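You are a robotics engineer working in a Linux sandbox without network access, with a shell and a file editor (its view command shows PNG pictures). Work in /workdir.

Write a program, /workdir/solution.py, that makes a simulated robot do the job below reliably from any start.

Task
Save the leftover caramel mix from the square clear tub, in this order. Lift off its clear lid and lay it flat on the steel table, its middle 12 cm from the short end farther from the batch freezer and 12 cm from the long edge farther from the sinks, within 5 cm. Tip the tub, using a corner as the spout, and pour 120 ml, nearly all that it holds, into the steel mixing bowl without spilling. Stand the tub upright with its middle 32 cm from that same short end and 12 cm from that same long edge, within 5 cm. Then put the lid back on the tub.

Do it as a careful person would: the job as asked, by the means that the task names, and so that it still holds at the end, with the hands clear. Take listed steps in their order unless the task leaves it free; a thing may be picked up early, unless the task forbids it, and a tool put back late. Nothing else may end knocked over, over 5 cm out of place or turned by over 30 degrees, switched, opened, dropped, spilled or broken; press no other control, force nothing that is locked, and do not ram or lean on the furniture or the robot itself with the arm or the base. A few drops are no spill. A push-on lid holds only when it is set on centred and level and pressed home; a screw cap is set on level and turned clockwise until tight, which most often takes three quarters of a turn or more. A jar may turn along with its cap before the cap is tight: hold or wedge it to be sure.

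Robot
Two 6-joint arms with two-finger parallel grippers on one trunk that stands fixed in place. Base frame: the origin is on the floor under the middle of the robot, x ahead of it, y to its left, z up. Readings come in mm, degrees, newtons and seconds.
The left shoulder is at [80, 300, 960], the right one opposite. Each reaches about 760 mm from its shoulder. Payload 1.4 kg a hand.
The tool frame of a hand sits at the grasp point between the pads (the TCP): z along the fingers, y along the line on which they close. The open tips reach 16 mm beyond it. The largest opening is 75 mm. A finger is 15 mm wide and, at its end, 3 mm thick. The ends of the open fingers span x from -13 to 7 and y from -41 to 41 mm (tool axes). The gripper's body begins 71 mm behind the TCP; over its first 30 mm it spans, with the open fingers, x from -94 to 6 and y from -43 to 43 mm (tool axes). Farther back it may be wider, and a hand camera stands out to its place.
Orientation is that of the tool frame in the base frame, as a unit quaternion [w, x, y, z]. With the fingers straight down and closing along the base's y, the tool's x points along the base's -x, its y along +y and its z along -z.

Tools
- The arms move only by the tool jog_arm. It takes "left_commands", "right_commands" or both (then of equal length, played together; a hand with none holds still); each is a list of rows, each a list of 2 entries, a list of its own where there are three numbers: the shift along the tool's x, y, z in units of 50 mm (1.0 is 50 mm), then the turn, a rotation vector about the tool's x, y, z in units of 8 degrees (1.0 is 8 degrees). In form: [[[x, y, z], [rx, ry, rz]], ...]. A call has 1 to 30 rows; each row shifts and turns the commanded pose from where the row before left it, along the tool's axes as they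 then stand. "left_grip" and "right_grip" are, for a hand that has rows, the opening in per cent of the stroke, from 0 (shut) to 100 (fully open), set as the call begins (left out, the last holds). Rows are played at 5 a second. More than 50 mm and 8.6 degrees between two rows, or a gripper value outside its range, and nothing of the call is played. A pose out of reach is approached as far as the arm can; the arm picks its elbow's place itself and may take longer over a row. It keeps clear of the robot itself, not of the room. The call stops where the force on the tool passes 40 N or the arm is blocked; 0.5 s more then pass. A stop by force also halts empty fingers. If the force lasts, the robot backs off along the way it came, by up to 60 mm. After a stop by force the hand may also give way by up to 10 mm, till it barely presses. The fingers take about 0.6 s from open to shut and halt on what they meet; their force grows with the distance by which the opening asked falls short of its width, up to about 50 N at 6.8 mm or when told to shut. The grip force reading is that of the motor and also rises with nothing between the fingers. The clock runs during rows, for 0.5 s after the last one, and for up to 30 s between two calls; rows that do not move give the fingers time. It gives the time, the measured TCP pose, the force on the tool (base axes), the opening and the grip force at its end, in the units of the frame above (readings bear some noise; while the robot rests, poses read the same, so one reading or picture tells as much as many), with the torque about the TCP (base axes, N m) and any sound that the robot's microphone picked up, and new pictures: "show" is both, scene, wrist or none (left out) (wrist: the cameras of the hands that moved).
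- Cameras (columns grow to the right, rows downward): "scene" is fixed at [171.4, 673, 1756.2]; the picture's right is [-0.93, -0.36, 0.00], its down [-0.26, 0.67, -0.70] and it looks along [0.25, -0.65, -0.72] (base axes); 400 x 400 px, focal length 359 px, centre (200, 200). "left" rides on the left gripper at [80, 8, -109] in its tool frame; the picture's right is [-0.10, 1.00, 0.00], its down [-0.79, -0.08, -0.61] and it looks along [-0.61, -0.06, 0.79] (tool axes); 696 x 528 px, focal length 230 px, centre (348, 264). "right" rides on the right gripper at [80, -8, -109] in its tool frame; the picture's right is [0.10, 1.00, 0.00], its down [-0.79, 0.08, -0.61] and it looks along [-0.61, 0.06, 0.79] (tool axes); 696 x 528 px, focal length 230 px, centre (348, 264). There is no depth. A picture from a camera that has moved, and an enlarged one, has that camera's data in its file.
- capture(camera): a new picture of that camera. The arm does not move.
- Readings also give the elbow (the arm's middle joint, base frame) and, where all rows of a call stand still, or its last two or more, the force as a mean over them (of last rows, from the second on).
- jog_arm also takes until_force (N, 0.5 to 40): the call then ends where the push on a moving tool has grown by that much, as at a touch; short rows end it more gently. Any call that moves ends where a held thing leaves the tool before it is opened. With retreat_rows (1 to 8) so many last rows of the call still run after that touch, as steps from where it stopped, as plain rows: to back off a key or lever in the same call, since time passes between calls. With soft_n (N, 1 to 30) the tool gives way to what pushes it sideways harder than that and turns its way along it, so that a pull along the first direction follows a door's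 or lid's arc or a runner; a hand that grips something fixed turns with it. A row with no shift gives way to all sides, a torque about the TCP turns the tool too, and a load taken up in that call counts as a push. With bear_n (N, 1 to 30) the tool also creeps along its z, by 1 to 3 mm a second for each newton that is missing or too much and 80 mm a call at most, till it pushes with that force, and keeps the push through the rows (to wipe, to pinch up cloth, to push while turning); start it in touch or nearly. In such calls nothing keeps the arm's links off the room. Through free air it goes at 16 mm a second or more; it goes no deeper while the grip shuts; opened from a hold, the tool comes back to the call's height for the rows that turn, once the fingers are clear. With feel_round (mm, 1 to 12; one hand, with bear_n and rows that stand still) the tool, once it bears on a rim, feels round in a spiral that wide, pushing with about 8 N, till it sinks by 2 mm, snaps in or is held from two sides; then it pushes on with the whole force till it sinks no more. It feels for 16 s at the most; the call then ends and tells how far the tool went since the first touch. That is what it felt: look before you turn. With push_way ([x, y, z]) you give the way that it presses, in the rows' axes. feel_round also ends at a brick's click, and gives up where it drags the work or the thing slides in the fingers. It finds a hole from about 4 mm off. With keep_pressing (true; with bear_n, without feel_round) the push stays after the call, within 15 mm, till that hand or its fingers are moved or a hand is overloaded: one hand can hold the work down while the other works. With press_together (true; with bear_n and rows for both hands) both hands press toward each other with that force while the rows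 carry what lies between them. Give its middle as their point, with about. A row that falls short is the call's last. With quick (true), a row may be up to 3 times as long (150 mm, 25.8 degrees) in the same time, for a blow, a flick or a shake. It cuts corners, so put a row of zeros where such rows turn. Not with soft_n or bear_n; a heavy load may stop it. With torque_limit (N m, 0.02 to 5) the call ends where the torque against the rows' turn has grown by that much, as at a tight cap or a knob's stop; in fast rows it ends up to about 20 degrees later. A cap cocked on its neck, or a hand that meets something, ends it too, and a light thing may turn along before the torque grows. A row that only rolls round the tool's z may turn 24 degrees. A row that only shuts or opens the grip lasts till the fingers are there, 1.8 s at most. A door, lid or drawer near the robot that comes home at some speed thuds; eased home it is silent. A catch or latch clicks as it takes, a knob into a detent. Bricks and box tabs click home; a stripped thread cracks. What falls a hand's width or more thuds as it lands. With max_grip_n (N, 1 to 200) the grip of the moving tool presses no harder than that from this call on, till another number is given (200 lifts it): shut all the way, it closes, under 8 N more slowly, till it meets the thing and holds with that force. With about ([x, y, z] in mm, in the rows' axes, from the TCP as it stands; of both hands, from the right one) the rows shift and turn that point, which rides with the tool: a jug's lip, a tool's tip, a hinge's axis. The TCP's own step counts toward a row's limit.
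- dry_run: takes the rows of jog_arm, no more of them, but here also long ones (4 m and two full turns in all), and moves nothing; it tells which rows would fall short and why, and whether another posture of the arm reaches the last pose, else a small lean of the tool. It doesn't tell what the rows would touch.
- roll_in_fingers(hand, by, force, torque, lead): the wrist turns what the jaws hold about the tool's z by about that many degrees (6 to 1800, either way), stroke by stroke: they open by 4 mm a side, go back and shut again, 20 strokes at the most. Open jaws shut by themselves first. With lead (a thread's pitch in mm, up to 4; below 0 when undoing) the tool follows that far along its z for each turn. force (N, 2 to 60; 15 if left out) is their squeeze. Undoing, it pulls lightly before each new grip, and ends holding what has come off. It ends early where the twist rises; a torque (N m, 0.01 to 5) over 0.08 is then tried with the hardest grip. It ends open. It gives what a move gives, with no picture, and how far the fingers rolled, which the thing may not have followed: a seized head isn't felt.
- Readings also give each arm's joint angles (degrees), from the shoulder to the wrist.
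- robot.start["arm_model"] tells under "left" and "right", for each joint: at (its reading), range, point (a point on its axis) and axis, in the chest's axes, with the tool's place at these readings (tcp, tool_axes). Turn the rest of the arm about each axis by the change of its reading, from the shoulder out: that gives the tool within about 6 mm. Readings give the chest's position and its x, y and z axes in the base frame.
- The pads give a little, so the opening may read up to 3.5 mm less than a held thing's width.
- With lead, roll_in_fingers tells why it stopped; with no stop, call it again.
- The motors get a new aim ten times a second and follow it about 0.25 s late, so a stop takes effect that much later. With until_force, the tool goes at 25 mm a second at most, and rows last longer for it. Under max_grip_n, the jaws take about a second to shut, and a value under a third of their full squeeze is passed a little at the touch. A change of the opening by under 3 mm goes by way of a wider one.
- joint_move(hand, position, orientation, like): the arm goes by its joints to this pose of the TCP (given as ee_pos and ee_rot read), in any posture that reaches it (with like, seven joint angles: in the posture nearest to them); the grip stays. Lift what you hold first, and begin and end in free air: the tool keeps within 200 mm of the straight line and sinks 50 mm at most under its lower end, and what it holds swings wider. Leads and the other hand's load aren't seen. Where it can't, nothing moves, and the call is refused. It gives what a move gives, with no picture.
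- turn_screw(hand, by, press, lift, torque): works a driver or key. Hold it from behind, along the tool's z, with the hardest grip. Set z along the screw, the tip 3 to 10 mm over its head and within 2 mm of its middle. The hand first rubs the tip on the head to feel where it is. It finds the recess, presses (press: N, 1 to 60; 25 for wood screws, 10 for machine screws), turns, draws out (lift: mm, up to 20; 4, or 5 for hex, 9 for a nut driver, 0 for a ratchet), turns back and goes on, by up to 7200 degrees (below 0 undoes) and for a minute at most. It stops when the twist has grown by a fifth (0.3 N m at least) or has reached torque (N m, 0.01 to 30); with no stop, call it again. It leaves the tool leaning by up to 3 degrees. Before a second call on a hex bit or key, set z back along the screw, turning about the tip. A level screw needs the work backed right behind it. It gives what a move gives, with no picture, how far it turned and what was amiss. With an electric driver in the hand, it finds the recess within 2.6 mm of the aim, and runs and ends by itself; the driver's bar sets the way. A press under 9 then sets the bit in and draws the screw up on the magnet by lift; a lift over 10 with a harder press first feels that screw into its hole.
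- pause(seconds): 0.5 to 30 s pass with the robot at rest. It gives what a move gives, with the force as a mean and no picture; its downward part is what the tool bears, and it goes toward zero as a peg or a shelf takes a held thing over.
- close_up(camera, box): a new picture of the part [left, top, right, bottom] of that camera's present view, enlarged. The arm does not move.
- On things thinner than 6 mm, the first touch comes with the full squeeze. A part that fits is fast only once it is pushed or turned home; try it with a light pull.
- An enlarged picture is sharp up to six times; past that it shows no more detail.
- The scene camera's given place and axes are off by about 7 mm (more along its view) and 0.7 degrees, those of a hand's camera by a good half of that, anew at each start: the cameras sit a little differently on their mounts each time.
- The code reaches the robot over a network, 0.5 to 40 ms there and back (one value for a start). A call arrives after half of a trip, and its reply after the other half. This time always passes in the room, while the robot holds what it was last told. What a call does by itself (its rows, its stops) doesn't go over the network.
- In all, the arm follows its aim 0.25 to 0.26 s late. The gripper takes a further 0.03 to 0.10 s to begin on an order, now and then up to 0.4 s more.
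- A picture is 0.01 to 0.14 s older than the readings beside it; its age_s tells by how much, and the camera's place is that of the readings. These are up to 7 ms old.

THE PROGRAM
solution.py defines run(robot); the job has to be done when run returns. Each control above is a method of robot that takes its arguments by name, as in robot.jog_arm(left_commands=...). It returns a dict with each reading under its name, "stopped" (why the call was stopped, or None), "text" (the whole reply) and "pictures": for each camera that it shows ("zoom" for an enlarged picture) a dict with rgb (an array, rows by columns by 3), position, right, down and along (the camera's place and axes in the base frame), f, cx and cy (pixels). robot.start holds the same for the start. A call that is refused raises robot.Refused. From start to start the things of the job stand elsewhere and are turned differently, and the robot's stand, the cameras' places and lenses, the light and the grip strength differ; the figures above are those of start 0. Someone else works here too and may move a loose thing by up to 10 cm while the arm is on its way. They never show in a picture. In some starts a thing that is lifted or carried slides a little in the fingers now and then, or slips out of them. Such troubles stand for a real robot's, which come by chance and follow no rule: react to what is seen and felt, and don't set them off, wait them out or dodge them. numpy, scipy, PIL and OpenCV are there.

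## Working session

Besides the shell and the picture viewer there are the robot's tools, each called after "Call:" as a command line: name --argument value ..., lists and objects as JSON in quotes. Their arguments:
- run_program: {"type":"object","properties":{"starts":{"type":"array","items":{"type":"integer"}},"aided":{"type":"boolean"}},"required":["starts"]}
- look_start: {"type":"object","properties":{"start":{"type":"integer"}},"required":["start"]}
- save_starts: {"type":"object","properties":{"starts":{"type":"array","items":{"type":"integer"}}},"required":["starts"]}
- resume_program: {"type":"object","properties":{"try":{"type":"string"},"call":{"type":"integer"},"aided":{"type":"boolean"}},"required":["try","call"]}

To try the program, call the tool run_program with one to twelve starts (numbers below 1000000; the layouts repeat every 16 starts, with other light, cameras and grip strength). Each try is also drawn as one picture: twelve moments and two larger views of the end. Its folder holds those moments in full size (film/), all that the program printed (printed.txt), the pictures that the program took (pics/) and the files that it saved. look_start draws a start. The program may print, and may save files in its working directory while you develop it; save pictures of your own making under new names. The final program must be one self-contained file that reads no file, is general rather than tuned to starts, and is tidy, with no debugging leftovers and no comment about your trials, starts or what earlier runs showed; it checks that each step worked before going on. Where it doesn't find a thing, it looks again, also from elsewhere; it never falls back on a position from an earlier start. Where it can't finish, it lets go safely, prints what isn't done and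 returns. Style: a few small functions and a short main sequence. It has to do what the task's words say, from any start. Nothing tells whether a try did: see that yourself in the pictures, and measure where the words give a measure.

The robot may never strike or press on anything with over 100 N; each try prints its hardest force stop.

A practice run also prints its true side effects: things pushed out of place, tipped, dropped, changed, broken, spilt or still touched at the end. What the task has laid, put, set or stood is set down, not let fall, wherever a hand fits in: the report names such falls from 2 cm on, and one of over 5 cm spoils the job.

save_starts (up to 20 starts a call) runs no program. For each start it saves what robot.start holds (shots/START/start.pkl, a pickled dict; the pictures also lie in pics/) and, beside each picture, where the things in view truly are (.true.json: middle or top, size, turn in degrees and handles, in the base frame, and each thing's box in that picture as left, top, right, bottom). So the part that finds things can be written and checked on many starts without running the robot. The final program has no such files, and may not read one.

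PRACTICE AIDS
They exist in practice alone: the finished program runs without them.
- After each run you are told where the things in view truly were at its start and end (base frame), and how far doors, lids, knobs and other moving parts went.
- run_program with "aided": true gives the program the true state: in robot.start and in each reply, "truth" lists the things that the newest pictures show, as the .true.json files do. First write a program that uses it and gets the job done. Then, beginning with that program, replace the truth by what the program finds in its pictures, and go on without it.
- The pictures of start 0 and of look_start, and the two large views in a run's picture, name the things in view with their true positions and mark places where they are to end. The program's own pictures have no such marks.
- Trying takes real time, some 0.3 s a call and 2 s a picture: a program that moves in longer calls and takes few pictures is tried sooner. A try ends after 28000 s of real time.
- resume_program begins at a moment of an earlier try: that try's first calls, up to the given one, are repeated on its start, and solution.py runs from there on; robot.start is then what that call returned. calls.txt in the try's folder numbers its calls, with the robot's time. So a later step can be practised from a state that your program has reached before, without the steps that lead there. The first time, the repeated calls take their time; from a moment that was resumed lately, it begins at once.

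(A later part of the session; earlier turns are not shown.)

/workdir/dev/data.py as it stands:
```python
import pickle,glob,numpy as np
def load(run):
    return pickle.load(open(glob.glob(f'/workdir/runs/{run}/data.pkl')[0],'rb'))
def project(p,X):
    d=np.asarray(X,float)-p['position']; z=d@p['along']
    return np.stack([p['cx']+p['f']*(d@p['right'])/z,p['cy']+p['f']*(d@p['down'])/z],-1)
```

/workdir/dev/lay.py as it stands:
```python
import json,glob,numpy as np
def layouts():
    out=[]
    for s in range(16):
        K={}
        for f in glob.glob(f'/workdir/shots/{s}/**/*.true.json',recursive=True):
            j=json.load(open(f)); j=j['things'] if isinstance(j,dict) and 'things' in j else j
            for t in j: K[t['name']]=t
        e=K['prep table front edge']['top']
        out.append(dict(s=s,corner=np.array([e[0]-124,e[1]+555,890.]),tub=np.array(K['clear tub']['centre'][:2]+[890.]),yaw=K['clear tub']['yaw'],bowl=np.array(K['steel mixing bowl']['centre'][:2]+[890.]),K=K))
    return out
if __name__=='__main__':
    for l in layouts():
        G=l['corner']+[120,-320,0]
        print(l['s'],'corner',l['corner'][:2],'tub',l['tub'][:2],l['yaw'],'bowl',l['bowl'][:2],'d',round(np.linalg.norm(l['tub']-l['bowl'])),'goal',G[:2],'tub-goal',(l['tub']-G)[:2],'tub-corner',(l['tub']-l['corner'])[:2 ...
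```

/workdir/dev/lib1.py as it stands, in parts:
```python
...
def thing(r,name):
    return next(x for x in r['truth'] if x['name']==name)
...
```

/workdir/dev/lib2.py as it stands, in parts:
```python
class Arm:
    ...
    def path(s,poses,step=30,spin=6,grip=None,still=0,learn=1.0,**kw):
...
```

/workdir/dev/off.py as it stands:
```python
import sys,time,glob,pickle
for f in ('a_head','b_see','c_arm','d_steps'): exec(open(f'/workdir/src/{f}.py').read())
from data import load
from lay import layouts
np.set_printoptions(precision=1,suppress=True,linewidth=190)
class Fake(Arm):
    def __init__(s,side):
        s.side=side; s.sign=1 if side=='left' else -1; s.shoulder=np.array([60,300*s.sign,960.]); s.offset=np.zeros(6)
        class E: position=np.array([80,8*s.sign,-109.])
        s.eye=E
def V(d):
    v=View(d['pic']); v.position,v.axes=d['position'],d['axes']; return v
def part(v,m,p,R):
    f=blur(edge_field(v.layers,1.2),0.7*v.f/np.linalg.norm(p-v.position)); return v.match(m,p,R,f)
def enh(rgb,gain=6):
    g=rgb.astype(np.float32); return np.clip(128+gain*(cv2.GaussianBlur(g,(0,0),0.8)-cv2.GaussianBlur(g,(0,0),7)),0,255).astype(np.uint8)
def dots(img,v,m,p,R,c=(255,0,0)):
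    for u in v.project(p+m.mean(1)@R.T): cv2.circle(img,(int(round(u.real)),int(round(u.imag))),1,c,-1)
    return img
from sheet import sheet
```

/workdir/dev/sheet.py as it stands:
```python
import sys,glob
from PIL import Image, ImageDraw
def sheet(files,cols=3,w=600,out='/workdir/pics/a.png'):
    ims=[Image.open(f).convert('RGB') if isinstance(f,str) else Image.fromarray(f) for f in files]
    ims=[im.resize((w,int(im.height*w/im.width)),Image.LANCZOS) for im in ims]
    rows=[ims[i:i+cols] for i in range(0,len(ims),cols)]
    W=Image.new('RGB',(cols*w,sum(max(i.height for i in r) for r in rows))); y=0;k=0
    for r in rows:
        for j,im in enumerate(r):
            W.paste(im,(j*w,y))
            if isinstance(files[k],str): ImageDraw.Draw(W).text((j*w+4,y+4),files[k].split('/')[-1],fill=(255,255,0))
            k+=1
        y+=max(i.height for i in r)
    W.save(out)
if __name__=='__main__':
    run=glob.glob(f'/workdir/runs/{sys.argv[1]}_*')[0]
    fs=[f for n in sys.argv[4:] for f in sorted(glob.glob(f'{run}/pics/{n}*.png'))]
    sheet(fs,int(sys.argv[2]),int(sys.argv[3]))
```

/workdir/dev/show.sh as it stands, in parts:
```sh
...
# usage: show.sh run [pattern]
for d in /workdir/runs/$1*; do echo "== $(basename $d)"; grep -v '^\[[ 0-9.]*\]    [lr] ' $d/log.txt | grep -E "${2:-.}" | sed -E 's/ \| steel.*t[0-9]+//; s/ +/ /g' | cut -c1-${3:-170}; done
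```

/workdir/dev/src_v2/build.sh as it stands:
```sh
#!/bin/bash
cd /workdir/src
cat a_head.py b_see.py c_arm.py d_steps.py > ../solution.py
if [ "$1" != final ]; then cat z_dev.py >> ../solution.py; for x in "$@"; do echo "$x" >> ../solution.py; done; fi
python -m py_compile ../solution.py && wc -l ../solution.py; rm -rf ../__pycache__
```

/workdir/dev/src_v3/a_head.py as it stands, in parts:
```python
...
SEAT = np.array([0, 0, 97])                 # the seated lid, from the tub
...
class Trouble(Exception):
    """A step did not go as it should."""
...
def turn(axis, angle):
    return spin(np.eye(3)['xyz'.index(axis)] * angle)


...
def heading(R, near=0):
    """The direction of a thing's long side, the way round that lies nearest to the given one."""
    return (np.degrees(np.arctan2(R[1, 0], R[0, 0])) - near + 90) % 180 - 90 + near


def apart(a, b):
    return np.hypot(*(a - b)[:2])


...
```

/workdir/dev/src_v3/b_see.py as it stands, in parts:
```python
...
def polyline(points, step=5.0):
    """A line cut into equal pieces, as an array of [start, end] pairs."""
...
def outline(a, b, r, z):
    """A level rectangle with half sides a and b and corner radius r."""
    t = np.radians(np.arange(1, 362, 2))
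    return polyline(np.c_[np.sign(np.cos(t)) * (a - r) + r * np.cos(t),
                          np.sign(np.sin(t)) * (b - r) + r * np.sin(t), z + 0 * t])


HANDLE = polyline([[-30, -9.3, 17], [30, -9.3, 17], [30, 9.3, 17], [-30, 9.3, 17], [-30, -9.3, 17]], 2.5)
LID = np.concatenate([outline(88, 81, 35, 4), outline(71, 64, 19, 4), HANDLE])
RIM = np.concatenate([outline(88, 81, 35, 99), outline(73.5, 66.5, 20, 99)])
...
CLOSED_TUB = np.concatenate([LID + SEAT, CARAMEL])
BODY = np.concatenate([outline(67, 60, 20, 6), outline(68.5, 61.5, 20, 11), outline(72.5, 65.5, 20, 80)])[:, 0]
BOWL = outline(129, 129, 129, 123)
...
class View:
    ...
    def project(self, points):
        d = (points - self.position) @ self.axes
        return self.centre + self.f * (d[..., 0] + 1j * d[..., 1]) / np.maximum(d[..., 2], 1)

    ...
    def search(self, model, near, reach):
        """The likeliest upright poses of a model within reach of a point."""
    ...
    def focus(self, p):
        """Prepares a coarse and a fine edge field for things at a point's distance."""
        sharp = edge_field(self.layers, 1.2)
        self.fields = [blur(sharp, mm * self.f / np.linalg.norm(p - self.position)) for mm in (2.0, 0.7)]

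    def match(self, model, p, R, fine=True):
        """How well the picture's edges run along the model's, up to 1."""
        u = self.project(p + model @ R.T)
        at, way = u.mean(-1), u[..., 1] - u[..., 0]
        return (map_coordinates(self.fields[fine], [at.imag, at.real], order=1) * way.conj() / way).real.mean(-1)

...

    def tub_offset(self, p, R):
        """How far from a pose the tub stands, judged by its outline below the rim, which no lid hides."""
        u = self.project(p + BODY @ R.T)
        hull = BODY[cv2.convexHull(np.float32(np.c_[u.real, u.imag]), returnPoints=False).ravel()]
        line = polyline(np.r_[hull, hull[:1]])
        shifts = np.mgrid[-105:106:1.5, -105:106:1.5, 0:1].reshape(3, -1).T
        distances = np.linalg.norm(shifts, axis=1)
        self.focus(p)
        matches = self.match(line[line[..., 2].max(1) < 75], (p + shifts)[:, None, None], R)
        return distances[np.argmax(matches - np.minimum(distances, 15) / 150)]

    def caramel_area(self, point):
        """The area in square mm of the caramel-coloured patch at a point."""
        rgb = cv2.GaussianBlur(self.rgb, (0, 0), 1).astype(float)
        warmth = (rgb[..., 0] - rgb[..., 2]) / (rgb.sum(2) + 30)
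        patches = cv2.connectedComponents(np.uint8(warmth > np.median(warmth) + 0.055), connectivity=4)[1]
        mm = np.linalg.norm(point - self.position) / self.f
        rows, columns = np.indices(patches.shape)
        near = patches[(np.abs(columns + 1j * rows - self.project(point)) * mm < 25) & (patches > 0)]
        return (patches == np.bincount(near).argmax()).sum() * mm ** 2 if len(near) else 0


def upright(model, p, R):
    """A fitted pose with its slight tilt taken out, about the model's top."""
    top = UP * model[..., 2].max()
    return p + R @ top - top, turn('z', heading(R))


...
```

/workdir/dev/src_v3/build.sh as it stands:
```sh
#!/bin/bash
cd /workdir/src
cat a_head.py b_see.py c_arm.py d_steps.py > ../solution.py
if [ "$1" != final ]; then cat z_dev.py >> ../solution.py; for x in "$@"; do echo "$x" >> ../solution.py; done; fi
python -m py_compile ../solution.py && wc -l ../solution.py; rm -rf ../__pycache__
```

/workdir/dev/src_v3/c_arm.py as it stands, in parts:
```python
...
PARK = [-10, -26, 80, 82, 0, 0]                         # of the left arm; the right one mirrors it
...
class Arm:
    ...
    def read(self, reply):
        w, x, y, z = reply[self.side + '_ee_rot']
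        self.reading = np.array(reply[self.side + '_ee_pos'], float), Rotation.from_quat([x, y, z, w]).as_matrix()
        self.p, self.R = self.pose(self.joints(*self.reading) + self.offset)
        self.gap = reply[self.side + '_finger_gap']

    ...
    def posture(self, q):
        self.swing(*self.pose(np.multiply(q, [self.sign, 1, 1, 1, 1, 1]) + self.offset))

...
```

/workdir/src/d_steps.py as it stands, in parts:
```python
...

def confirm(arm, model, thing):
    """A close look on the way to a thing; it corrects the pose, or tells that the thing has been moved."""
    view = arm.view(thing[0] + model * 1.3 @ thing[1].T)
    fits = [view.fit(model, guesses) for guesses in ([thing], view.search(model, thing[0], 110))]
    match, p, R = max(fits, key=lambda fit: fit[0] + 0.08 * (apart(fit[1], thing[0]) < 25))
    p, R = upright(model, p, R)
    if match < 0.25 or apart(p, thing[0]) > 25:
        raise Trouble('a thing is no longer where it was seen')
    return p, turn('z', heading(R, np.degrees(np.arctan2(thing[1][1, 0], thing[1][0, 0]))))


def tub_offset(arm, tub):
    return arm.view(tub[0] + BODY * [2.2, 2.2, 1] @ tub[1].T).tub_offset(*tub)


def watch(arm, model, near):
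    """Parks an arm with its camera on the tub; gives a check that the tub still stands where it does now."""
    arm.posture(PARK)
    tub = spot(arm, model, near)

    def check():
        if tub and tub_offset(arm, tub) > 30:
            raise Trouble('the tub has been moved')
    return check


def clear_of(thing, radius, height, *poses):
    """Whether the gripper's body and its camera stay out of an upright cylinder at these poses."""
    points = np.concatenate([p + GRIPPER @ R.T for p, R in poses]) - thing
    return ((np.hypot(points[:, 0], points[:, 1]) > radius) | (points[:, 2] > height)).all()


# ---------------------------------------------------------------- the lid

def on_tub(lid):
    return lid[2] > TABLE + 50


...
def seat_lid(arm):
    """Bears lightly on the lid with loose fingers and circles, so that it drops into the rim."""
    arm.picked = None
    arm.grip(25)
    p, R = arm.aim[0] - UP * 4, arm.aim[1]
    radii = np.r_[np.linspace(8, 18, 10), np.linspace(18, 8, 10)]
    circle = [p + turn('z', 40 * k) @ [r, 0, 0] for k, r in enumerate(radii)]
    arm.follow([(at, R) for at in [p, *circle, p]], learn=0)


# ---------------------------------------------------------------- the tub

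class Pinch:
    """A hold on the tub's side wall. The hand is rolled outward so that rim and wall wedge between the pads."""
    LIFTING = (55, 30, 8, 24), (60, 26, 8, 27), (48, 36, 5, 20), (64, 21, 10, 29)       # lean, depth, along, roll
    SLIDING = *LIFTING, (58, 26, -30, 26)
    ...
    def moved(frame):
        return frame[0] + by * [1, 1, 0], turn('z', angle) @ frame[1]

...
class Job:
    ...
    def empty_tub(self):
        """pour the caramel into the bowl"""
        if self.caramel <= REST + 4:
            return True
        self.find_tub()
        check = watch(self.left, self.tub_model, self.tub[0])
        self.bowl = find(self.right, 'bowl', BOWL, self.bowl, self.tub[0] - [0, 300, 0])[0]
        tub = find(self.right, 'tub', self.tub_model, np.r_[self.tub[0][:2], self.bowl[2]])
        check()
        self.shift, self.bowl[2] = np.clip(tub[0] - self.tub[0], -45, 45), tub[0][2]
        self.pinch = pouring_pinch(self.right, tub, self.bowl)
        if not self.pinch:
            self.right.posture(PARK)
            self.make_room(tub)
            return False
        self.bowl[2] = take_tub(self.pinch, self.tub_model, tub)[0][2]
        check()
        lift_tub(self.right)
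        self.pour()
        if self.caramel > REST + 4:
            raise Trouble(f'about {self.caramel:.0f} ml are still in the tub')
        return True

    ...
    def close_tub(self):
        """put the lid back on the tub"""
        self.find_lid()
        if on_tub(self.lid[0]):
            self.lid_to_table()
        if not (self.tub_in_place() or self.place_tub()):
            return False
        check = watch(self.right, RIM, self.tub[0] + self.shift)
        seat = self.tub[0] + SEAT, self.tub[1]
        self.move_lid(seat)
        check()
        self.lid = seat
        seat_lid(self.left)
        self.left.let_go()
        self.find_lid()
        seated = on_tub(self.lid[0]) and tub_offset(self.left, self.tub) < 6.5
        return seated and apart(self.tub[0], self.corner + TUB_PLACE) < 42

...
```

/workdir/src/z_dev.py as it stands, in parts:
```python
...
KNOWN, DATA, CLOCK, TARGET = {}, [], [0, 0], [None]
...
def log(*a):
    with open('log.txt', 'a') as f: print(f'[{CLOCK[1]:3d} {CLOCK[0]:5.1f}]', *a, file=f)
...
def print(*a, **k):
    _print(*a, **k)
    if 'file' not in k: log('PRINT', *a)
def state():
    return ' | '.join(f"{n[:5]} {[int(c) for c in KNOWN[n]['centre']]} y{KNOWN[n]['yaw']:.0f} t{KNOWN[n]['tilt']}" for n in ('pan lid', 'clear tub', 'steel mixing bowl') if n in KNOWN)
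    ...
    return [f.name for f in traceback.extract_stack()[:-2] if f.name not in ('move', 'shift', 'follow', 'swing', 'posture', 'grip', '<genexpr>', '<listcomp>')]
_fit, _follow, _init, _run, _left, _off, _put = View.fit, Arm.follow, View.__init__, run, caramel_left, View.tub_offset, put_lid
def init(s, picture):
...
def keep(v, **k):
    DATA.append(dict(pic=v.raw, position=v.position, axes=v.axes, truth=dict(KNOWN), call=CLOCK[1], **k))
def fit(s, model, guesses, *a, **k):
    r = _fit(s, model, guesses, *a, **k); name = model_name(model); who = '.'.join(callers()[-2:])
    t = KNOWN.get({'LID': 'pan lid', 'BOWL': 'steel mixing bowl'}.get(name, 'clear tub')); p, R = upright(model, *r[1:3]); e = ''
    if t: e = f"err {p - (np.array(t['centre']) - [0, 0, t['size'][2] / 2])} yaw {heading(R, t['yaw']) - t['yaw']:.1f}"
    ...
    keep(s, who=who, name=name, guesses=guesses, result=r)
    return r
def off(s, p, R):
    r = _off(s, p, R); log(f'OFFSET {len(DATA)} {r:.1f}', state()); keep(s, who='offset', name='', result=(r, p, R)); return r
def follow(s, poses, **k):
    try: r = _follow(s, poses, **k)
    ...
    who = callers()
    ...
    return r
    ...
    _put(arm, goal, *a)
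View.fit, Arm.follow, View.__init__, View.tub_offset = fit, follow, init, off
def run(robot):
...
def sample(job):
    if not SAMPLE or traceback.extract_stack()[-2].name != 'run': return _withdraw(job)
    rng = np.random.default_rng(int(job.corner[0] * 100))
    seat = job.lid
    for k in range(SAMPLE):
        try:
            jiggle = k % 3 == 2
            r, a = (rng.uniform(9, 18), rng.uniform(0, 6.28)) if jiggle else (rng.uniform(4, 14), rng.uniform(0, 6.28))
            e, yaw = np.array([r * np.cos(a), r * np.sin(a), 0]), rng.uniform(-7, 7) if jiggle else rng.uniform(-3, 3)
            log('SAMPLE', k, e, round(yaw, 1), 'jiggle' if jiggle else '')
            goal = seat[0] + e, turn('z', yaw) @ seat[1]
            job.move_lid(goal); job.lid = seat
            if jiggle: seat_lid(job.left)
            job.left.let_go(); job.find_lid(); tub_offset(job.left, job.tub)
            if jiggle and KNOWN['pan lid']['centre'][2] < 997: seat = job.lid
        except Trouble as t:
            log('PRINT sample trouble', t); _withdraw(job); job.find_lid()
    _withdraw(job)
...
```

```bash
cd /workdir/dev && cat > seatdata.py <<'E'
import os
def seatdata(pat='02[0-9]_*'):
    out=[]
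    for r in sorted(glob.glob('/workdir/runs/'+pat)):
        if not os.path.exists(r+'/data.pkl') or '021_' in r: continue
        D=load(os.path.basename(r))
        for k,d in enumerate(D):
            if d['who']=='offset' and k and D[k-1]['name']=='LID' and D[k-1]['who']=='find.spot' and on_tub(D[k-1]['result'][1]):
                L,T=d['truth']['pan lid'],d['truth']['clear tub']
                out.append(dict(id=f"{os.path.basename(r).replace('start','')}#{k}",fit=D[k-1],off=d,e=np.array(L['centre'][:2])-T['centre'][:2],yaw=(L['yaw']-T['yaw']+90)%180-90,seated=L['centre'][2]<997,L=L,T=T))
    return out
E
cat > t31.py <<'E'
exec(open('off.py').read()); exec(open('seatdata.py').read())
S=seatdata()
w=9.2
STRAP=np.concatenate([polyline([[-41,s*w,5],[-30,s*w,17],[30,s*w,17]],3) for s in (1,-1)]+[polyline([[x,-w,z],[x,w,z]],1) for x,z in ((-41,5),(31,17))])
def best(v,m,p,R,reach=36,step=1.0):
    sh=np.mgrid[-reach:reach+.1:step,-reach:reach+.1:step,0:1].reshape(3,-1).T
    M=v.match(m,(p+sh)[:,None,None],R); i=M.argmax(); far=np.linalg.norm(sh-sh[i],axis=1)>5
    return sh[i,:2],M[i],M[far].max()
def silhouette(v,p,R,top=75):
    u=v.project(p+BODY@R.T); hull=BODY[cv2.convexHull(np.float32(np.c_[u.real,u.imag]),returnPoints=False).ravel()]
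    line=polyline(np.r_[hull,hull[:1]]); return line[line[...,2].max(1)<top]
for s in S:
    d=s['off']; v=V(d); _,p,R=d['result']; v.focus(p+SEAT)
    if (p-v.position)@R[:,0]<0: R=R@turn('z',180)
    h=best(v,STRAP,p+SEAT,R); b=best(v,silhouette(v,p,R),p,R)
    print(f"{s['id']:10s} {'S' if s['seated'] else ' '} true {s['e']} y{s['yaw']:+.0f} est {h[0]-b[0]} |err| {np.linalg.norm(h[0]-b[0]-s['e']):.1f}  h {h[0]} {h[1]:.2f}/{h[2]:.2f} b {b[0]} {b[1]:.2f}/{b[2]:.2f} fit {s['fit']['result'][0]:.2f}".replace('. ',' ').replace('.]',']'))
E
python t31.py | tr -s ' '
```

```text
020_2#53 S true [1 1] y+0 est [-1 2] |err| 2.2 h [ 2 -1] 0.48/0.37 b [ 3 -3] 0.74/0.50 fit 0.63
020_4#35 S true [ 0 -1] y+0 est [-3 0] |err| 3.2 h [ 2 -1] 0.35/0.26 b [ 5 -1] 0.65/0.47 fit 0.56
020_5#39 S true [ 0 -1] y+0 est [-1 -1] |err| 1.0 h [ 1 -1] 0.44/0.26 b [2 0] 0.79/0.57 fit 0.61
020_8#24 S true [1 0] y+0 est [-3 1] |err| 4.1 h [-3 1] 0.36/0.32 b [0 0] 0.75/0.49 fit 0.53
022_0#24 S true [0 0] y-1 est [-1 0] |err| 1.0 h [1 0] 0.41/0.27 b [2 0] 0.73/0.46 fit 0.50
022_1#24 S true [1 0] y+0 est [0 0] |err| 1.0 h [ 3 -1] 0.39/0.31 b [ 3 -1] 0.84/0.56 fit 0.54
022_3#24 S true [ 0 -2] y+0 est [-1 -1] |err| 1.4 h [ 1 -1] 0.27/0.25 b [2 0] 0.76/0.49 fit 0.52
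022_6#24 S true [ 0 -1] y+0 est [0 2] |err| 3.0 h [2 2] 0.31/0.24 b [2 0] 0.64/0.39 fit 0.43
022_7#24 S true [1 0] y+0 est [-3 1] |err| 4.1 h [1 0] 0.44/0.32 b [ 4 -1] 0.71/0.59 fit 0.56
022_9#38 true [-9 6] y+0 est [-11 6] |err| 2.0 h [-7 3] 0.40/0.33 b [ 4 -3] 0.70/0.54 fit 0.51
023_10#26 S true [ 1 -1] y+0 est [-4 0] |err| 5.1 h [0 0] 0.45/0.26 b [4 0] 0.70/0.40 fit 0.55
023_10#30 true [3 8] y-3 est [ 2 10] |err| 2.2 h [-1 1] 0.45/0.29 b [-3 -9] 0.67/0.44 fit 0.48
023_10#34 true [-1 18] y+3 est [-3 17] |err| 2.2 h [-1 1] 0.47/0.32 b [ 2 -16] 0.68/0.48 fit 0.48
023_10#38 true [ 4 -1] y+1 est [ 4 -2] |err| 1.0 h [-1 0] 0.38/0.29 b [-5 2] 0.69/0.52 fit 0.49
023_10#42 S true [0 0] y-2 est [-3 2] |err| 3.6 h [0 0] 0.49/0.28 b [ 3 -2] 0.69/0.46 fit 0.57
023_10#46 true [-12 -12] y+2 est [-13 -12] |err| 1.0 h [-2 1] 0.37/0.24 b [11 13] 0.69/0.43 fit 0.47
023_10#50 S true [ 1 -1] y-1 est [-1 -1] |err| 2.0 h [ 1 -1] 0.46/0.32 b [2 0] 0.70/0.51 fit 0.54
023_11#24 S true [ 0 -2] y+0 est [-2 0] |err| 2.8 h [0 0] 0.32/0.25 b [2 0] 0.66/0.48 fit 0.49
023_11#28 true [-2 14] y+3 est [-5 12] |err| 3.6 h [-2 1] 0.40/0.28 b [ 3 -11] 0.64/0.35 fit 0.43
023_11#44 true [ -2 -11] y+1 est [ -4 -10] |err| 2.2 h [-6 2] 0.44/0.32 b [-2 12] 0.70/0.48 fit 0.52
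023_11#60 true [-17 -20] y+5 est [-22 -21] |err| 5.1 h [-3 1] 0.38/0.30 b [19 22] 0.55/0.44 fit 0.48
023_11#76 true [-11 9] y-2 est [-12 11] |err| 2.2 h [-2 1] 0.48/0.40 b [ 10 -10] 0.61/0.44 fit 0.51
023_11#89 true [-6 9] y+3 est [-9 7] |err| 3.6 h [-3 1] 0.41/0.37 b [ 6 -6] 0.55/0.27 fit 0.54
023_11#93 S true [ 1 -1] y+1 est [-1 0] |err| 2.2 h [1 0] 0.30/0.25 b [2 0] 0.65/0.53 fit 0.50
023_12#45 S true [-1 -1] y+0 est [-2 0] |err| 1.4 h [ 0 -1] 0.35/0.27 b [ 2 -1] 0.73/0.58 fit 0.54
023_12#49 true [-8 -2] y+0 est [-8 -2] |err| 0.0 h [-1 0] 0.40/0.29 b [7 2] 0.71/0.60 fit 0.51
023_12#53 true [10 -7] y+2 est [10 -7] |err| 0.0 h [-1 0] 0.42/0.32 b [-11 7] 0.73/0.59 fit 0.53
023_12#57 true [ 3 -31] y+0 est [ 3 -30] |err| 1.0 h [-1 1] 0.54/0.40 b [-4 31] 0.73/0.58 fit 0.47
023_12#61 true [-9 2] y+0 est [-5 2] |err| 4.0 h [-3 0] 0.33/0.25 b [ 2 -2] 0.80/0.56 fit 0.53
023_12#65 true [ 0 -11] y-1 est [ 4 -13] |err| 4.5 h [ 2 -2] 0.40/0.27 b [-2 11] 0.73/0.63 fit 0.47
023_12#69 true [-23 -5] y-4 est [-22 -5] |err| 1.0 h [-19 -6] 0.42/0.28 b [ 3 -1] 0.73/0.52 fit 0.45
023_13#24 S true [ 0 -1] y+0 est [-2 -1] |err| 2.0 h [ 1 -1] 0.50/0.28 b [3 0] 0.72/0.47 fit 0.54
023_13#28 true [ 7 13] y-2 est [ 6 14] |err| 1.4 h [-1 0] 0.40/0.36 b [ -7 -14] 0.72/0.41 fit 0.49
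023_13#32 true [ -9 -13] y+1 est [ -9 -14] |err| 1.0 h [-1 0] 0.48/0.28 b [ 8 14] 0.71/0.47 fit 0.50
023_13#36 true [20 7] y+4 est [18 5] |err| 2.8 h [-1 0] 0.36/0.33 b [-19 -5] 0.65/0.45 fit 0.46
023_13#40 true [-4 14] y+0 est [-5 13] |err| 1.4 h [-1 0] 0.45/0.31 b [ 4 -13] 0.73/0.39 fit 0.50
023_13#44 true [3 9] y+0 est [-1 9] |err| 4.0 h [-2 0] 0.47/0.34 b [-1 -9] 0.70/0.37 fit 0.46
023_13#48 true [ 1 12] y+2 est [-1 11] |err| 2.2 h [-2 0] 0.48/0.30 b [ -1 -11] 0.71/0.47 fit 0.47
023_14#27 S true [1 1] y+0 est [-1 2] |err| 2.2 h [1 0] 0.44/0.25 b [ 2 -2] 0.70/0.40 fit 0.54
023_14#31 true [-4 9] y+3 est [-6 8] |err| 2.2 h [-1 0] 0.45/0.29 b [ 5 -8] 0.66/0.35 fit 0.47
023_14#35 true [ 3 10] y+1 est [ 1 10] |err| 2.0 h [-2 1] 0.51/0.31 b [-3 -9] 0.60/0.38 fit 0.49
023_14#51 true [-12 -10] y+4 est [-16 -11] |err| 4.1 h [-1 0] 0.47/0.40 b [15 11] 0.53/0.40 fit 0.53
023_14#67 true [ -6 -21] y+0 est [ -7 -19] |err| 2.2 h [-2 0] 0.53/0.31 b [ 5 19] 0.63/0.50 fit 0.54
023_14#71 true [ -8 -11] y+1 est [-44 -17] |err| 36.5 h [-36 -6] 0.28/0.27 b [ 8 11] 0.68/0.44 fit 0.45
023_14#75 true [ -6 -11] y+0 est [ -7 -11] |err| 1.0 h [0 0] 0.27/0.24 b [ 7 11] 0.70/0.45 fit 0.43
023_15#29 S true [ 1 -2] y+0 est [-1 -1] |err| 2.2 h [ 1 -1] 0.32/0.24 b [2 0] 0.71/0.48 fit 0.47
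023_15#33 true [ -5 -14] y+2 est [ -7 -14] |err| 2.0 h [-1 1] 0.23/0.21 b [ 6 15] 0.67/0.43 fit 0.42
023_15#39 true [ 4 -18] y+1 est [ 0 -55] |err| 37.2 h [ -3 -36] 0.27/0.21 b [-3 19] 0.68/0.50 fit 0.43
023_15#43 true [-3 15] y-1 est [-5 16] |err| 2.2 h [-1 0] 0.36/0.29 b [ 4 -16] 0.71/0.45 fit 0.45
023_15#59 true [-20 -1] y+0 est [-17 0] |err| 3.2 h [0 0] 0.36/0.33 b [17 0] 0.58/0.39 fit 0.46
023_15#72 true [2 4] y-1 est [1 3] |err| 1.4 h [-2 0] 0.34/0.24 b [-3 -3] 0.68/0.51 fit 0.44
023_15#88 true [-18 -15] y+6 est [-26 -18] |err| 8.5 h [-3 0] 0.41/0.31 b [23 18] 0.44/0.37 fit 0.49
```

```bash
cd /workdir/dev && cat > t32.py <<'E'
exec(open('off.py').read()); exec(open('seatdata.py').read())
S=seatdata()
w=9.2
def sides(prof,step=3): return [polyline([[x,s*w,z] for x,z in prof],step) for s in (1,-1)]
def cross(at,step=1): return [polyline([[x,-w,z],[x,w,z]],step) for x,z in at]
H={'strap':np.concatenate(sides([(-41,5),(-30,17),(30,17)])+cross([(-41,5),(31,17)])),
   'symflat':np.concatenate(sides([(-30,17),(30,17)])+cross([(-40,4),(31,17),(-31,17),(40,4)],2)),
   'sym':np.concatenate(sides([(-41,5),(-30,17),(30,17),(41,5)])+cross([(-41,5),(31,17),(-31,17),(41,5)],2)),
   'old':HANDLE}
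B={'old':BODY,
   'b1':np.concatenate([outline(65,58,20,6),outline(68.5,61.5,20,14),outline(72.5,65.5,20,80)])[:,0],
   'b2':np.concatenate([outline(68,61,20,14),outline(72.5,65.5,20,80)])[:,0],
   'b3':np.concatenate([outline(62,55,18,2),outline(67,60,20,10),outline(72.5,65.5,20,80)])[:,0]}
def best(v,m,p,R,reach=30,step=1.0,bonus=0):
    sh=np.mgrid[-reach:reach+.1:step,-reach:reach+.1:step,0:1].reshape(3,-1).T
    M=v.match(m,(p+sh)[:,None,None],R); i=(M-bonus*np.minimum(np.linalg.norm(sh,axis=1),15)/15).argmax()
    return sh[i,:2],M[i]
def silhouette(v,body,p,R,top=75):
    u=v.project(p+body@R.T); hull=body[cv2.convexHull(np.float32(np.c_[u.real,u.imag]),returnPoints=False).ravel()]
    line=polyline(np.r_[hull,hull[:1]]); return line[line[...,2].max(1)<top]
res=[]
for s in S:
    d=s['off']; v=V(d); _,p,R=d['result']; v.focus(p+SEAT)
    if (p-v.position)@R[:,0]<0: R=R@turn('z',180)
    res.append(({k:best(v,m,p+SEAT,R) for k,m in H.items()},{k:best(v,silhouette(v,m,p,R),p,R) for k,m in B.items()}))
T=np.array([s['e'] for s in S]); seated=np.array([s['seated'] for s in S])
for h in H:
    for b in B:
        E=np.array([r[0][h][0]-r[1][b][0] for r in res]); err=E-T; ok=np.linalg.norm(err,axis=1)<9; n=np.linalg.norm(E,axis=1)
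        print(f"{h:8s}{b:4s} gross {(~ok).sum()} bias {err[ok].mean(0)} sd {err[ok].std(0)} score {np.mean([r[0][h][1] for r in res]):.2f} {np.mean([r[1][b][1] for r in res]):.2f} seated max {np.sort(n[seated])[-4:]} unseated min {np.sort(n[~seated])[:5]}")
E
python t32.py
```

```text
strap   old  gross 0 bias [-1.5  0.2] sd [2.  1.2] score 0.40 0.68 seated max [3.2 3.2 3.6 4. ] unseated min [3.2 4.5 5.4 8.2 9.1]
strap   b1   gross 0 bias [0. 0.] sd [2.1 1.3] score 0.40 0.62 seated max [2.2 2.2 2.2 2.8] unseated min [3.2 4.  5.4 8.1 8.1]
strap   b2   gross 0 bias [ 0.9 -0.2] sd [2.9 1.5] score 0.40 0.61 seated max [3.6 4.  5.  5.8] unseated min [2.2 3.6 4.5 7.6 7.6]
strap   b3   gross 0 bias [ 0.7 -0.6] sd [2.  1.2] score 0.40 0.67 seated max [2.2 2.2 2.2 2.2] unseated min [3.2 4.5 6.3 6.7 8.1]
symflat old  gross 19 bias [-1.   0.2] sd [2.2 1.6] score 0.29 0.68 seated max [22.1 25.3 28.2 32.2] unseated min [ 5.8  8.1  9.2 10.  10. ]
symflat b1   gross 18 bias [ 0.4 -0.3] sd [2.5 2.1] score 0.29 0.62 seated max [22.1 24.4 26.2 30.2] unseated min [3.6 8.1 9.  9.2 9.8]
symflat b2   gross 18 bias [ 1.4 -0.4] sd [3.1 2.1] score 0.29 0.61 seated max [20.9 22.1 24.  32.2] unseated min [2.8 7.6 7.6 8.9 9.5]
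symflat b3   gross 18 bias [ 1.  -0.8] sd [2.3 1.8] score 0.29 0.67 seated max [19.9 23.1 25.  30.2] unseated min [3.6 6.3 8.1 8.9 9.2]
sym     old  gross 3 bias [-1.8  0.2] sd [2.5 1.3] score 0.30 0.68 seated max [4.  4.1 4.5 5. ] unseated min [ 4.1  4.1  5.4  8.2 10. ]
sym     b1   gross 3 bias [-0.2  0. ] sd [2.7 1.4] score 0.30 0.62 seated max [2.2 3.  3.2 3.2] unseated min [2.  5.  6.3 9.  9. ]
sym     b2   gross 4 bias [ 0.8 -0.2] sd [3.  1.7] score 0.30 0.61 seated max [3.6 4.  4.  5.8] unseated min [1.  4.5 5.4 8.1 8.9]
sym     b3   gross 3 bias [ 0.4 -0.6] sd [2.5 1.3] score 0.30 0.67 seated max [2.  2.2 2.2 2.2] unseated min [2.  5.  6.7 7.3 9.1]
old     old  gross 34 bias [0.4 0.1] sd [2.4 1.6] score 0.35 0.68 seated max [27.3 27.5 29.1 37.5] unseated min [ 4.1  8.1  9.4  9.5 11.4]
old     b1   gross 33 bias [1.4 0. ] sd [3.3 2.2] score 0.35 0.62 seated max [25.6 26.  27.2 38.2] unseated min [ 2.   7.6  9.2 10.  10.3]
old     b2   gross 33 bias [ 2.6 -0.1] sd [3.  2.5] score 0.35 0.61 seated max [23.8 25.  26.2 37.5] unseated min [1.  6.4 7.3 7.6 9.4]
old     b3   gross 33 bias [ 1.9 -0.4] sd [3.3 2. ] score 0.35 0.67 seated max [24.7 25.  26.  38.2] unseated min [ 2.   6.3  7.6  9.2 10. ]
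```

```bash
cd /workdir/runs && sed -n '/^\[ 5[0-9] /,/^\[ 9[0-9] /p' 023_start12/log.txt | sed -E 's/ \| steel.*t[0-9]+//; s/ +/ /g' | cut -c1-150 | head -42; echo; grep -B22 -A3 'missed its hold' 023_start12/log.txt | sed -E 's/ \| steel.*t[0-9]+//; s/ +/ /g' | cut -c1-150 | grep -v lower | tail -16;  grep -B26 -A3 'missed its hold' 023_start15/log.txt | sed -E 's/ \| steel.*t[0-9]+//; s/ +/ /g' | cut -c1-150 | grep -v lower
```

```text
[ 50 58.8] l lid_to_table let_go [ 481.9 304.8 1070. ] err [-0.9 1. -5.6] rot [-0. 0.8 -0. ] gap 66.2 room 65
[ 51 60.9] l find_lid find [ 402.9 294.9 1122.7] err [0.3 0.2 5.4] rot [ 0. -1.3 -0.2] gap 66.2 room 8
[ 52 60.9] FIT 6 find.spot LID 0.75 hd 0.79 [487.7 307.7 900. ] h-0 err [-20.3 5.7 10. ] yaw -0.4
[ 53 64.0] l find_tub find [ 434.5 58. 1150.3] err [-1.9 2.7 0.2] rot [0.2 0.5 0.8] gap 66.2 room 12
[ 54 64.0] FIT 7 find.spot FULL_TUB 0.68 [548.6 -8.1 903.4] h-70 err [-19.4 8.9 13.4] yaw 0.6
[ 55 67.6] l empty_tub watch [ 249.5 266.6 1180.1] err [ 5.7 -1.9 2.2] rot [-0. -0.6 -0.5] gap 66.2 room 6
[ 56 67.6] FIT 8 watch.spot FULL_TUB 0.57 [553.5 -7.4 895. ] h-72 err [-14.5 9.6 5. ] yaw -0.7
[ 57 70.0] r empty_tub find [ 369.9 -287.9 1173.5] err [-5. -2.3 -3.5] rot [0.3 1. 0.2] gap 74.9 room 15
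[ 58 70.0] FIT 9 find.spot BOWL 0.83 [ 487.9 -296.6 890.6] h52 err [-2.1 0.4 1.1] yaw 46.9
[ 59 72.9] r empty_tub find [ 434.5 -67. 1139.2] err [ 2.4 -2.6 2.5] rot [ 0.3 -0.4 -1. ] gap 74.9 room 21
[ 60 72.9] FIT 10 find.spot FULL_TUB 0.73 [566.1 -10.3 888.2] h-71 err [-1.9 6.7 -1.8] yaw 0.2
[ 61 72.9] OFFSET 11 12.9 pan l [508, 302, 899] y0 t0 | clear [568, -17, 940] y-71 t0
[ 62 76.9] r attempt empty_tub [ 253.2 -265. 1182.5] err [3.4 1.2 3.3] rot [ 0.2 -0.6 0.4] gap 74.9 room 6
[ 63 79.5] l slide_tub take_tub [ 442.9 73.7 1076.5] err [-5.9 5.1 -2.1] rot [ 0.9 1. -0.2] gap 53.8 room 51
[ 64 79.5] FIT 12 take_tub.confirm FULL_TUB 0.42 [545.2 -19.3 898.9] h-70 err [-22.8 -2.3 8.9] yaw 1.2
[ 64 79.5] FIT 13 take_tub.confirm FULL_TUB 0.42 [535.5 -10.9 905.3] h15 err [-32.5 6.1 15.3] yaw 86.4
[ 64 79.5] l slide_tub take_tub [ 442.9 73.7 1076.5] err [-5.9 5.1 -2.1] rot [ 0.9 1. -0.2] gap 53.8 room 51
[ 64 79.5] PRINT Trouble: the left hand cannot reach [ 245. -30. 1056.]
[ 65 83.1] l withdraw withdraw [ 249.5 266.6 1180.1] err [ 8. -0.8 -0.3] rot [-0. -0.5 0.5] gap 53.8 room 6
[ 66 84.5] r withdraw withdraw [ 253.2 -265. 1182.5] err [ 0.7 0.1 -1.6] rot [-0.3 0.3 0.1] gap 74.9 room 6
[ 67 87.4] l find_tub find [ 436. 53. 1150.3] err [-3.4 2.5 5.2] rot [-0.1 -0.4 -0.2] gap 53.8 room 9
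[ 68 87.4] FIT 14 find.spot FULL_TUB 0.65 [549.1 -8.2 902.5] h-71 err [-18.9 8.8 12.5] yaw -0.1
[ 69 91.0] l empty_tub watch [ 249.5 266.6 1180.1] err [ 4.8 -1.5 2. ] rot [-0.4 -0.1 -0.1] gap 53.8 room 6
[ 70 91.0] FIT 15 watch.spot FULL_TUB 0.58 [553.2 -7.5 894.1] h-72 err [-14.8 9.5 4.1] yaw -0.6
[ 71 93.2] r empty_tub find [ 359.7 -289.7 1175.5] err [-5.3 0.8 -4. ] rot [-0.1 1. 0.6] gap 74.9 room 14
[ 72 93.2] FIT 16 find.spot BOWL 0.82 [ 488.2 -296.2 890.5] h77 err [-1.8 0.8 1. ] yaw 71.6
[ 73 96.1] r empty_tub find [ 435. -67. 1139.1] err [ 2.9 -1.5 3. ] rot [ 0.6 -0.5 -1.1] gap 74.9 room 21
[ 74 96.1] FIT 17 find.spot FULL_TUB 0.74 [566.5 -10.5 888.3] h-71 err [-1.5 6.5 -1.7] yaw 0.1
[ 75 96.1] OFFSET 18 15.0 pan l [508, 302, 899] y0 t0 | clear [568, -17, 940] y-71 t0
[ 76 100.1] r attempt empty_tub [ 253.2 -265. 1182.5] err [3.1 3.2 4.1] rot [-0.2 -0.5 0.4] gap 74.9 room 6
[ 77 102.7] l slide_tub take_tub [ 444.4 74.9 1075.5] err [-7.4 6.3 -2.8] rot [ 0.4 0.9 -0.2] gap 53.8 room 52
[ 78 102.7] FIT 19 take_tub.confirm FULL_TUB 0.43 [546.2 -16.9 900.4] h-71 err [-21.8 0.1 10.4] yaw 0.3
[ 78 102.7] FIT 20 take_tub.confirm FULL_TUB 0.39 [542. -19.2 899.6] h-72 err [-26. -2.2 9.6] yaw -0.6
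[ 79 104.6] l slide_tub take_tub [ 519.9 82.4 1050.7] err [-1.5 -3.4 0.7] rot [-0.3 -0.5 0.3] gap 53.8 room 58
[ 80 105.7] l slide_tub take_tub [ 523.5 72. 1026. ] err [ 4.7 -0.6 7.4] rot [-0.2 -0.6 0.2] gap 53.8 room 57
[ 81 107.5] l slide_tub take_tub [530.2 52.8 980.3] err [1.9 0.4 0.3] rot [ 0.2 -0.2 -0.1] gap 53.8 room 56
[ 82 108.2] l slide_tub take_tub [531.3 49.8 973. ] err [ 0.2 -0.6 0.5] rot [ 0. 0.2 -0. ] gap 53.8 room 56
[ 83 110.3] l take_tub grasp [531.3 49.8 973. ] err [ 0.8 -1.5 -0.5] rot [-0.2 -0.4 -0.2] gap 15.4 room 56
[ 84 110.3] TRUE grasp pan l [508, 302, 899] y0 t0 | clear [568, -15, 940] y-71 t0 tcp [532.1 48.2 972.5]
[ 85 112.1] l slide slide_tub [531.3 89.8 973. ] err [ 1.6 -11.1 -0.6] rot [-0.6 -0.5 -1.2] gap 15.4 room 59
[ 86 113.8] l slide_tub let_go [531.3 89.8 973. ] err [-0.5 -4.8 -7.1] rot [ 0. 0.5 -0.5] gap 66.3 room 59
[ 87 113.8] TRUE let_go pan l [508, 302, 899] y0 t0 | clear [566, 11, 940] y-72 t0 tcp [530.8 85. 965.9]

[147 210.8] FIT 30 find.spot RIM 0.61 [493.8 116.8 901. ] h-51 err [-18.2 7.8 11. ] yaw 0.6
[148 213.4] l find_lid find [ 413. 298. 1119.9] err [ 1.6 -0.9 1.1] rot [ 0.1 -1. -0.4] gap 66.3 room 8
[149 213.4] FIT 31 find.spot LID 0.74 hd 0.78 [488. 308.7 900.2] h-0 err [-20. 6.7 10.2] yaw -0.2
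[150 216.2] l find_tub find [ 372.8 158.8 1169.8] err [ 2. -0.2 -3.3] rot [-0.1 1.4 0.4] gap 66.3 room 17
[151 216.2] FIT 32 find.spot RIM 0.60 [495.1 116.9 899.6] h-53 err [-16.9 7.9 9.6] yaw -0.8
[152 218.1] r close_tub watch [ 253.2 -265. 1182.5] err [-3.7 -1.9 -2.7] rot [-0.4 0.9 -0.2] gap 65.7 room 6
[153 218.1] FIT 33 watch.spot RIM 0.57 [511.2 111.7 885.2] h-51 err [-0.8 2.7 -4.8] yaw 1.0
[154 220.8] l move_lid take_lid [ 423. 308.9 1000.2] err [-0.2 -0.5 5.6] rot [ 0.5 -1. -0.3] gap 70.7 room 57
[155 220.8] FIT 34 take_lid.confirm LID 0.59 hd 0.60 [486.1 307.4 897.2] h0 err [-21.9 5.4 7.2] yaw 0.2
[155 220.8] FIT 35 take_lid.confirm LID 0.58 hd 0.60 [486.1 307.4 897.2] h0 err [-21.9 5.4 7.2] yaw 0.2
[165 231.2] l take_lid grasp [486.1 307.4 909.2] err [ 4.1 -0.9 4.7] rot [ 0.1 -1.1 -0.1] gap 0.0 room 54
[166 231.2] TRUE grasp pan l [557, 337, 899] y1 t0 | clear [512, 109, 940] y-52 t0 tcp [490.2 306.4 913.9]
[166 231.2] PRINT Trouble: the left hand missed its hold
[167 233.0] l withdraw let_go [486.1 307.4 909.2] err [ 4. -0. 4.9] rot [ 0.3 -1.3 0.4] gap 65.3 room 54
[168 233.0] TRUE let_go pan l [554, 328, 899] y5 t0 | clear [512, 109, 940] y-52 t0 tcp [490.1 307.4 914.2]
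[169 235.1] l withdraw let_go [490.1 307. 979.1] err [ -5. -0. -18.6] rot [-0.2 2.4 -0.2] gap 65.3 room 65
[ 97 125.4] r stand_tub let_go [475.8 40.8 963.7] err [ 8.3 6.7 26.8] rot [ 4.2 -4. -0.7] gap 65.8 room 50
[ 98 125.4] TRUE let_go pan l [496, 301, 899] y179 t0 | clear [497, 105, 940] y158 t0 tcp [484.1 47.5 990.6]
[ 99 127.3] r stand_tub let_go [ 475.6 23.9 1043.7] err [ 2.2 2.3 -3.3] rot [ 0.5 -0.4 -0.7] gap 65.8 room 47
[100 128.2] r stand_tub let_go [ 475.6 23.9 1070. ] err [0.5 0.6 5.4] rot [ 0.7 -1. -0.4] gap 65.8 room 39
[101 131.9] r attempt place_tub [ 255.1 -269.4 1183.2] err [-0.8 2.3 4.6] rot [ 0.2 -0.6 0.1] gap 65.8 room 6
[102 134.0] l find_tub find [ 390.3 136.8 1170. ] err [-1.4 5.5 -2. ] rot [-0.1 0.6 0.1] gap 66.2 room 5
[103 134.0] FIT 16 find.spot RIM 0.48 [497.7 103. 889.1] h-22 err [ 0.7 -2. -0.9] yaw -0.1
[104 136.6] l find_lid find [ 420. 292.4 1109. ] err [ 0.5 -2.3 2.6] rot [ 0.2 0.4 -0.4] gap 66.2 room 8
[105 136.6] FIT 17 find.spot LID 0.73 hd 0.75 [494.4 302.1 889.4] h-0 err [-1.6 1.1 -0.6] yaw 0.5
[106 139.3] l find_tub find [ 393.5 140.8 1170. ] err [ 2.8 2. -5.5] rot [-0.1 0.3 0.6] gap 66.2 room 5
[107 139.3] FIT 18 find.spot RIM 0.47 [497.2 103.3 890.2] h-21 err [ 0.2 -1.7 0.2] yaw 0.6
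[108 141.1] r close_tub watch [ 255.1 -269.4 1183.2] err [-2.1 -0.9 -0.1] rot [-0. 0. -0.1] gap 65.8 room 6
[109 141.1] FIT 19 watch.spot RIM 0.58 [500.3 104.2 887.7] h-22 err [ 3.3 -0.8 -2.3] yaw -0.5
[110 144.1] l move_lid take_lid [429.4 302.6 989.4] err [ 4.7 -1.1 8.4] rot [ 0.1 -0.5 -0.4] gap 70.3 room 56
[111 144.1] FIT 20 take_lid.confirm LID 0.59 hd 0.61 [495.4 300.5 889.8] h-0 err [-0.6 -0.5 -0.2] yaw 0.7
[111 144.1] FIT 21 take_lid.confirm LID 0.59 hd 0.61 [495.4 300.5 889.8] h-0 err [-0.6 -0.5 -0.2] yaw 0.7
[120 153.7] l take_lid grasp [495.4 300.5 905.8] err [ 5.2 -0.3 5.9] rot [ 0.1 -1.6 0. ] gap 0.0 room 56
[121 153.7] TRUE grasp pan l [462, 338, 899] y-180 t0 | clear [497, 105, 940] y158 t0 tcp [500.6 300.2 911.7]
[121 153.7] PRINT Trouble: the left hand missed its hold
[122 155.4] l withdraw let_go [495.4 300.5 905.8] err [5.4 0.1 6. ] rot [-0. -1.6 0.1] gap 66.0 room 56
[123 155.4] TRUE let_go pan l [466, 329, 899] y177 t0 | clear [497, 105, 940] y158 t0 tcp [500.8 300.6 911.8]
[124 157.6] l withdraw let_go [500.8 300.6 976.8] err [ -6.2 -0.4 -17.5] rot [0.1 2.9 0. ] gap 66.0 room 66
```

```bash
cd /workdir/src && python - <<'E'
s=open('b_see.py').read()
a=s.index("    def tub_offset(self, p, R):"); b=s.index("    def caramel_area")
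s=s[:a]+'''    def shift_of(self, model, p, R, reach):
        """The level shift of a pose at which a model matches best; a near match is favoured."""
        shifts = np.mgrid[-reach:reach:141j, -reach:reach:141j, 0:1].reshape(3, -1).T
        self.focus(p)
        matches = self.match(model, (p + shifts)[:, None, None], R)
        return shifts[np.argmax(matches * (100 - np.linalg.norm(shifts, axis=1).clip(0, 15)))]

    def tub_shift(self, p, R, reach):
        """Where the tub stands, from a pose; judged by its outline below the rim, which no lid hides."""
        u = self.project(p + BODY @ R.T)
        hull = BODY[cv2.convexHull(np.float32(np.c_[u.real, u.imag]), returnPoints=False).ravel()]
        line = polyline(np.r_[hull, hull[:1]])
        return self.shift_of(line[line[..., 2].max(1) < 75], p, R, reach)

'''+s[b:]
s=s.replace("BODY = np.concatenate([outline(67, 60, 20, 6), outline(68.5, 61.5, 20, 11), outline(72.5, 65.5, 20, 80)])[:, 0]",
"BODY = np.concatenate([outline(62, 55, 18, 2), outline(67, 60, 20, 10), outline(72.5, 65.5, 20, 80)])[:, 0]")
s=s.replace("LID = np.concatenate(","""HANDLE_FROM_BEHIND = np.concatenate([polyline([[-41, y, 5], [-30, y, 17], [30, y, 17]], 3) for y in (-9.2, 9.2)] +
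                                    [polyline([[x, -9.2, z], [x, 9.2, z]], 1) for x, z in ((-41, 5), (31, 17))])
LID = np.concatenate(""")
open('b_see.py','w').write(s)
E
cd ../dev; cat > t33.py <<'E'
exec(open('off.py').read()); exec(open('seatdata.py').read())
out=[]
for s in seatdata():
    d=s['off']; v=V(d); _,p,R=d['result']
    e=v.shift_of(HANDLE_FROM_BEHIND,p+SEAT,R,35)-v.tub_shift(p,R,35); out.append((s['seated'],round(np.linalg.norm(e),1),round(np.linalg.norm(s['e']),1)))
print('seated',sorted(float(o[1]) for o in out if o[0])); print('not',sorted((float(o[1]),float(o[2])) for o in out if not o[0])[:10])
for r in sorted(glob.glob('/workdir/runs/02[023]_*')):
    D=load(os.path.basename(r)); o=[]; base=None
    for k,d in enumerate(D):
        if d['who']=='watch.spot': base=d; first=None
        if d['who']=='offset' and not (D[k-1]['name']=='LID' and D[k-1]['who']=='find.spot'):
            _,p,R=d['result']; sh=V(d).tub_shift(p,R,105)
            if first is None: first=V(base).tub_shift(p,R,105)
            o.append(f"{d['result'][0]:.0f}>{np.linalg.norm(sh):.0f}/{np.linalg.norm(sh-first):.0f}")
    print(os.path.basename(r),*o)
E
python t33.py
```

```text
seated [0.0, 0.0, 0.5, 0.7, 1.1, 1.1, 1.1, 1.5, 1.6, 1.6, 1.6, 1.6, 1.8, 1.8, 2.2, 2.2, 2.2, 2.5]
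not [(3.4, 9.2), (4.7, 4.5), (6.0, 8.2), (6.3, 4.1), (8.1, 9.8), (8.6, 9.5), (9.2, 10.8), (9.4, 10.4), (9.4, 10.8), (9.6, 8.5)]
020_start2 0>2/0 2>2/0 0>2/5 11>2/5 6>0/4
020_start4 14>0/2 18>6/8 11>12/6
020_start5 2>3/2 16>10/8 3>12/2
020_start8 6>2/0 3>2/2 2>3/0
022_start0 2>2/2 2>2/2 13>18/7
022_start1 0>2/5 14>3/7 21>22/0
022_start3 2>0/2 2>2/2 2>2/3
022_start6 2>0/2 2>0/2 3>2/2
022_start7 3>7/0 9>8/2 2>5/2
022_start9 13>2/12 13>2/2 13>2/2 16>13/14 3>5/0
023_start10 4>0/2 5>3/5 0>3/0
023_start11 2>2/9 2>2/9 10>9/0
023_start12 13>10/0 15>2/7 13>2/0 15>2/2 10>10/5
023_start13 10>2/3 10>2/6 8>9/2
023_start14 2>2/2 13>11/13 3>7/2
023_start15 2>0/3 4>5/3 2>3/2
```

```bash
cd /workdir/src && python - <<'E'
s=open('d_steps.py').read()
a=s.index("def confirm("); b=s.index("def clear_of(")
s=s[:a]+'''def confirm(arm, model, thing):
    """A close look on the way to a thing; it corrects the pose, or tells that the thing has been moved."""
    def turned(R):
        return heading(thing[1].T @ R)

    def stayed(p, R):
        return apart(p, thing[0]) < 25 and abs(turned(R)) < 15

    view = arm.view(thing[0] + model * 1.3 @ thing[1].T)
    fits = [view.fit(model, guesses) for guesses in ([thing], view.search(model, thing[0], 110))]
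    match, p, R = max(fits, key=lambda fit: fit[0] + 0.08 * stayed(*fit[1:]))
    p, R = upright(model, p, R)
    if match < 0.25 or not stayed(p, R):
        raise Trouble('a thing is no longer where it was seen')
    return p, turn('z', turned(R)) @ thing[1]


def tub_view(arm, tub):
    return arm.view(tub[0] + BODY * [2.2, 2.2, 1] @ tub[1].T)


def watch(arm, tub):
    """Parks an arm with its camera on the tub; gives a check that the tub still stands where it does now."""
    arm.posture(PARK)
    tub = tub[0] + tub_view(arm, tub).tub_shift(*tub, 60), tub[1]

    def check():
        if np.linalg.norm(tub_view(arm, tub).tub_shift(*tub, 105)) > 25:
            raise Trouble('the tub has been moved')
    return check


'''+s[b:]
s=s.replace('''    arm.follow([(at, R) for at in [p, *circle, p]], learn=0)
''','''    arm.follow([(at, R) for at in [p, *circle, p]], learn=0)


def lid_offset(arm, tub):
    """How far the lid's handle lies from the middle of the tub."""
    view = tub_view(arm, tub)
    return apart(view.shift_of(HANDLE_FROM_BEHIND, tub[0] + SEAT, tub[1], 35), view.tub_shift(*tub, 35))
''')
s=s.replace("check = watch(self.left, self.tub_model, self.tub[0])","check = watch(self.left, self.tub)")
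s=s.replace("check = watch(self.right, RIM, self.tub[0] + self.shift)","check = watch(self.right, (self.tub[0] + self.shift, self.tub[1]))")
s=s.replace("tub_offset(self.left, self.tub) < 6.5","lid_offset(self.left, self.tub) < 3.5")
open('d_steps.py','w').write(s)
s=open('z_dev.py').read()
s=s.replace("View.tub_offset, put_lid","View.tub_shift, put_lid").replace("View.tub_offset = fit","View.tub_shift = fit")
s=s.replace("""def off(s, p, R):
    r = _off(s, p, R); log(f'OFFSET {len(DATA)} {r:.1f}', state()); keep(s, who='offset', name='', result=(r, p, R)); return r
""","""def off(s, p, R, reach):
    r = _off(s, p, R, reach); log(f'OFFSET {len(DATA)} {reach} {r[:2]}', state()); keep(s, who='offset', name='', result=(r, p, R)); return r
_lid_offset = lid_offset
def lid_offset(*a):
    r = _lid_offset(*a); log(f'SEATED {r:.1f}', state()); return r
""").replace("tub_offset(job.left, job.tub)","lid_offset(job.left, job.tub)")
open('z_dev.py','w').write(s)
E
./build.sh
```

```text
1000 ../solution.py
```

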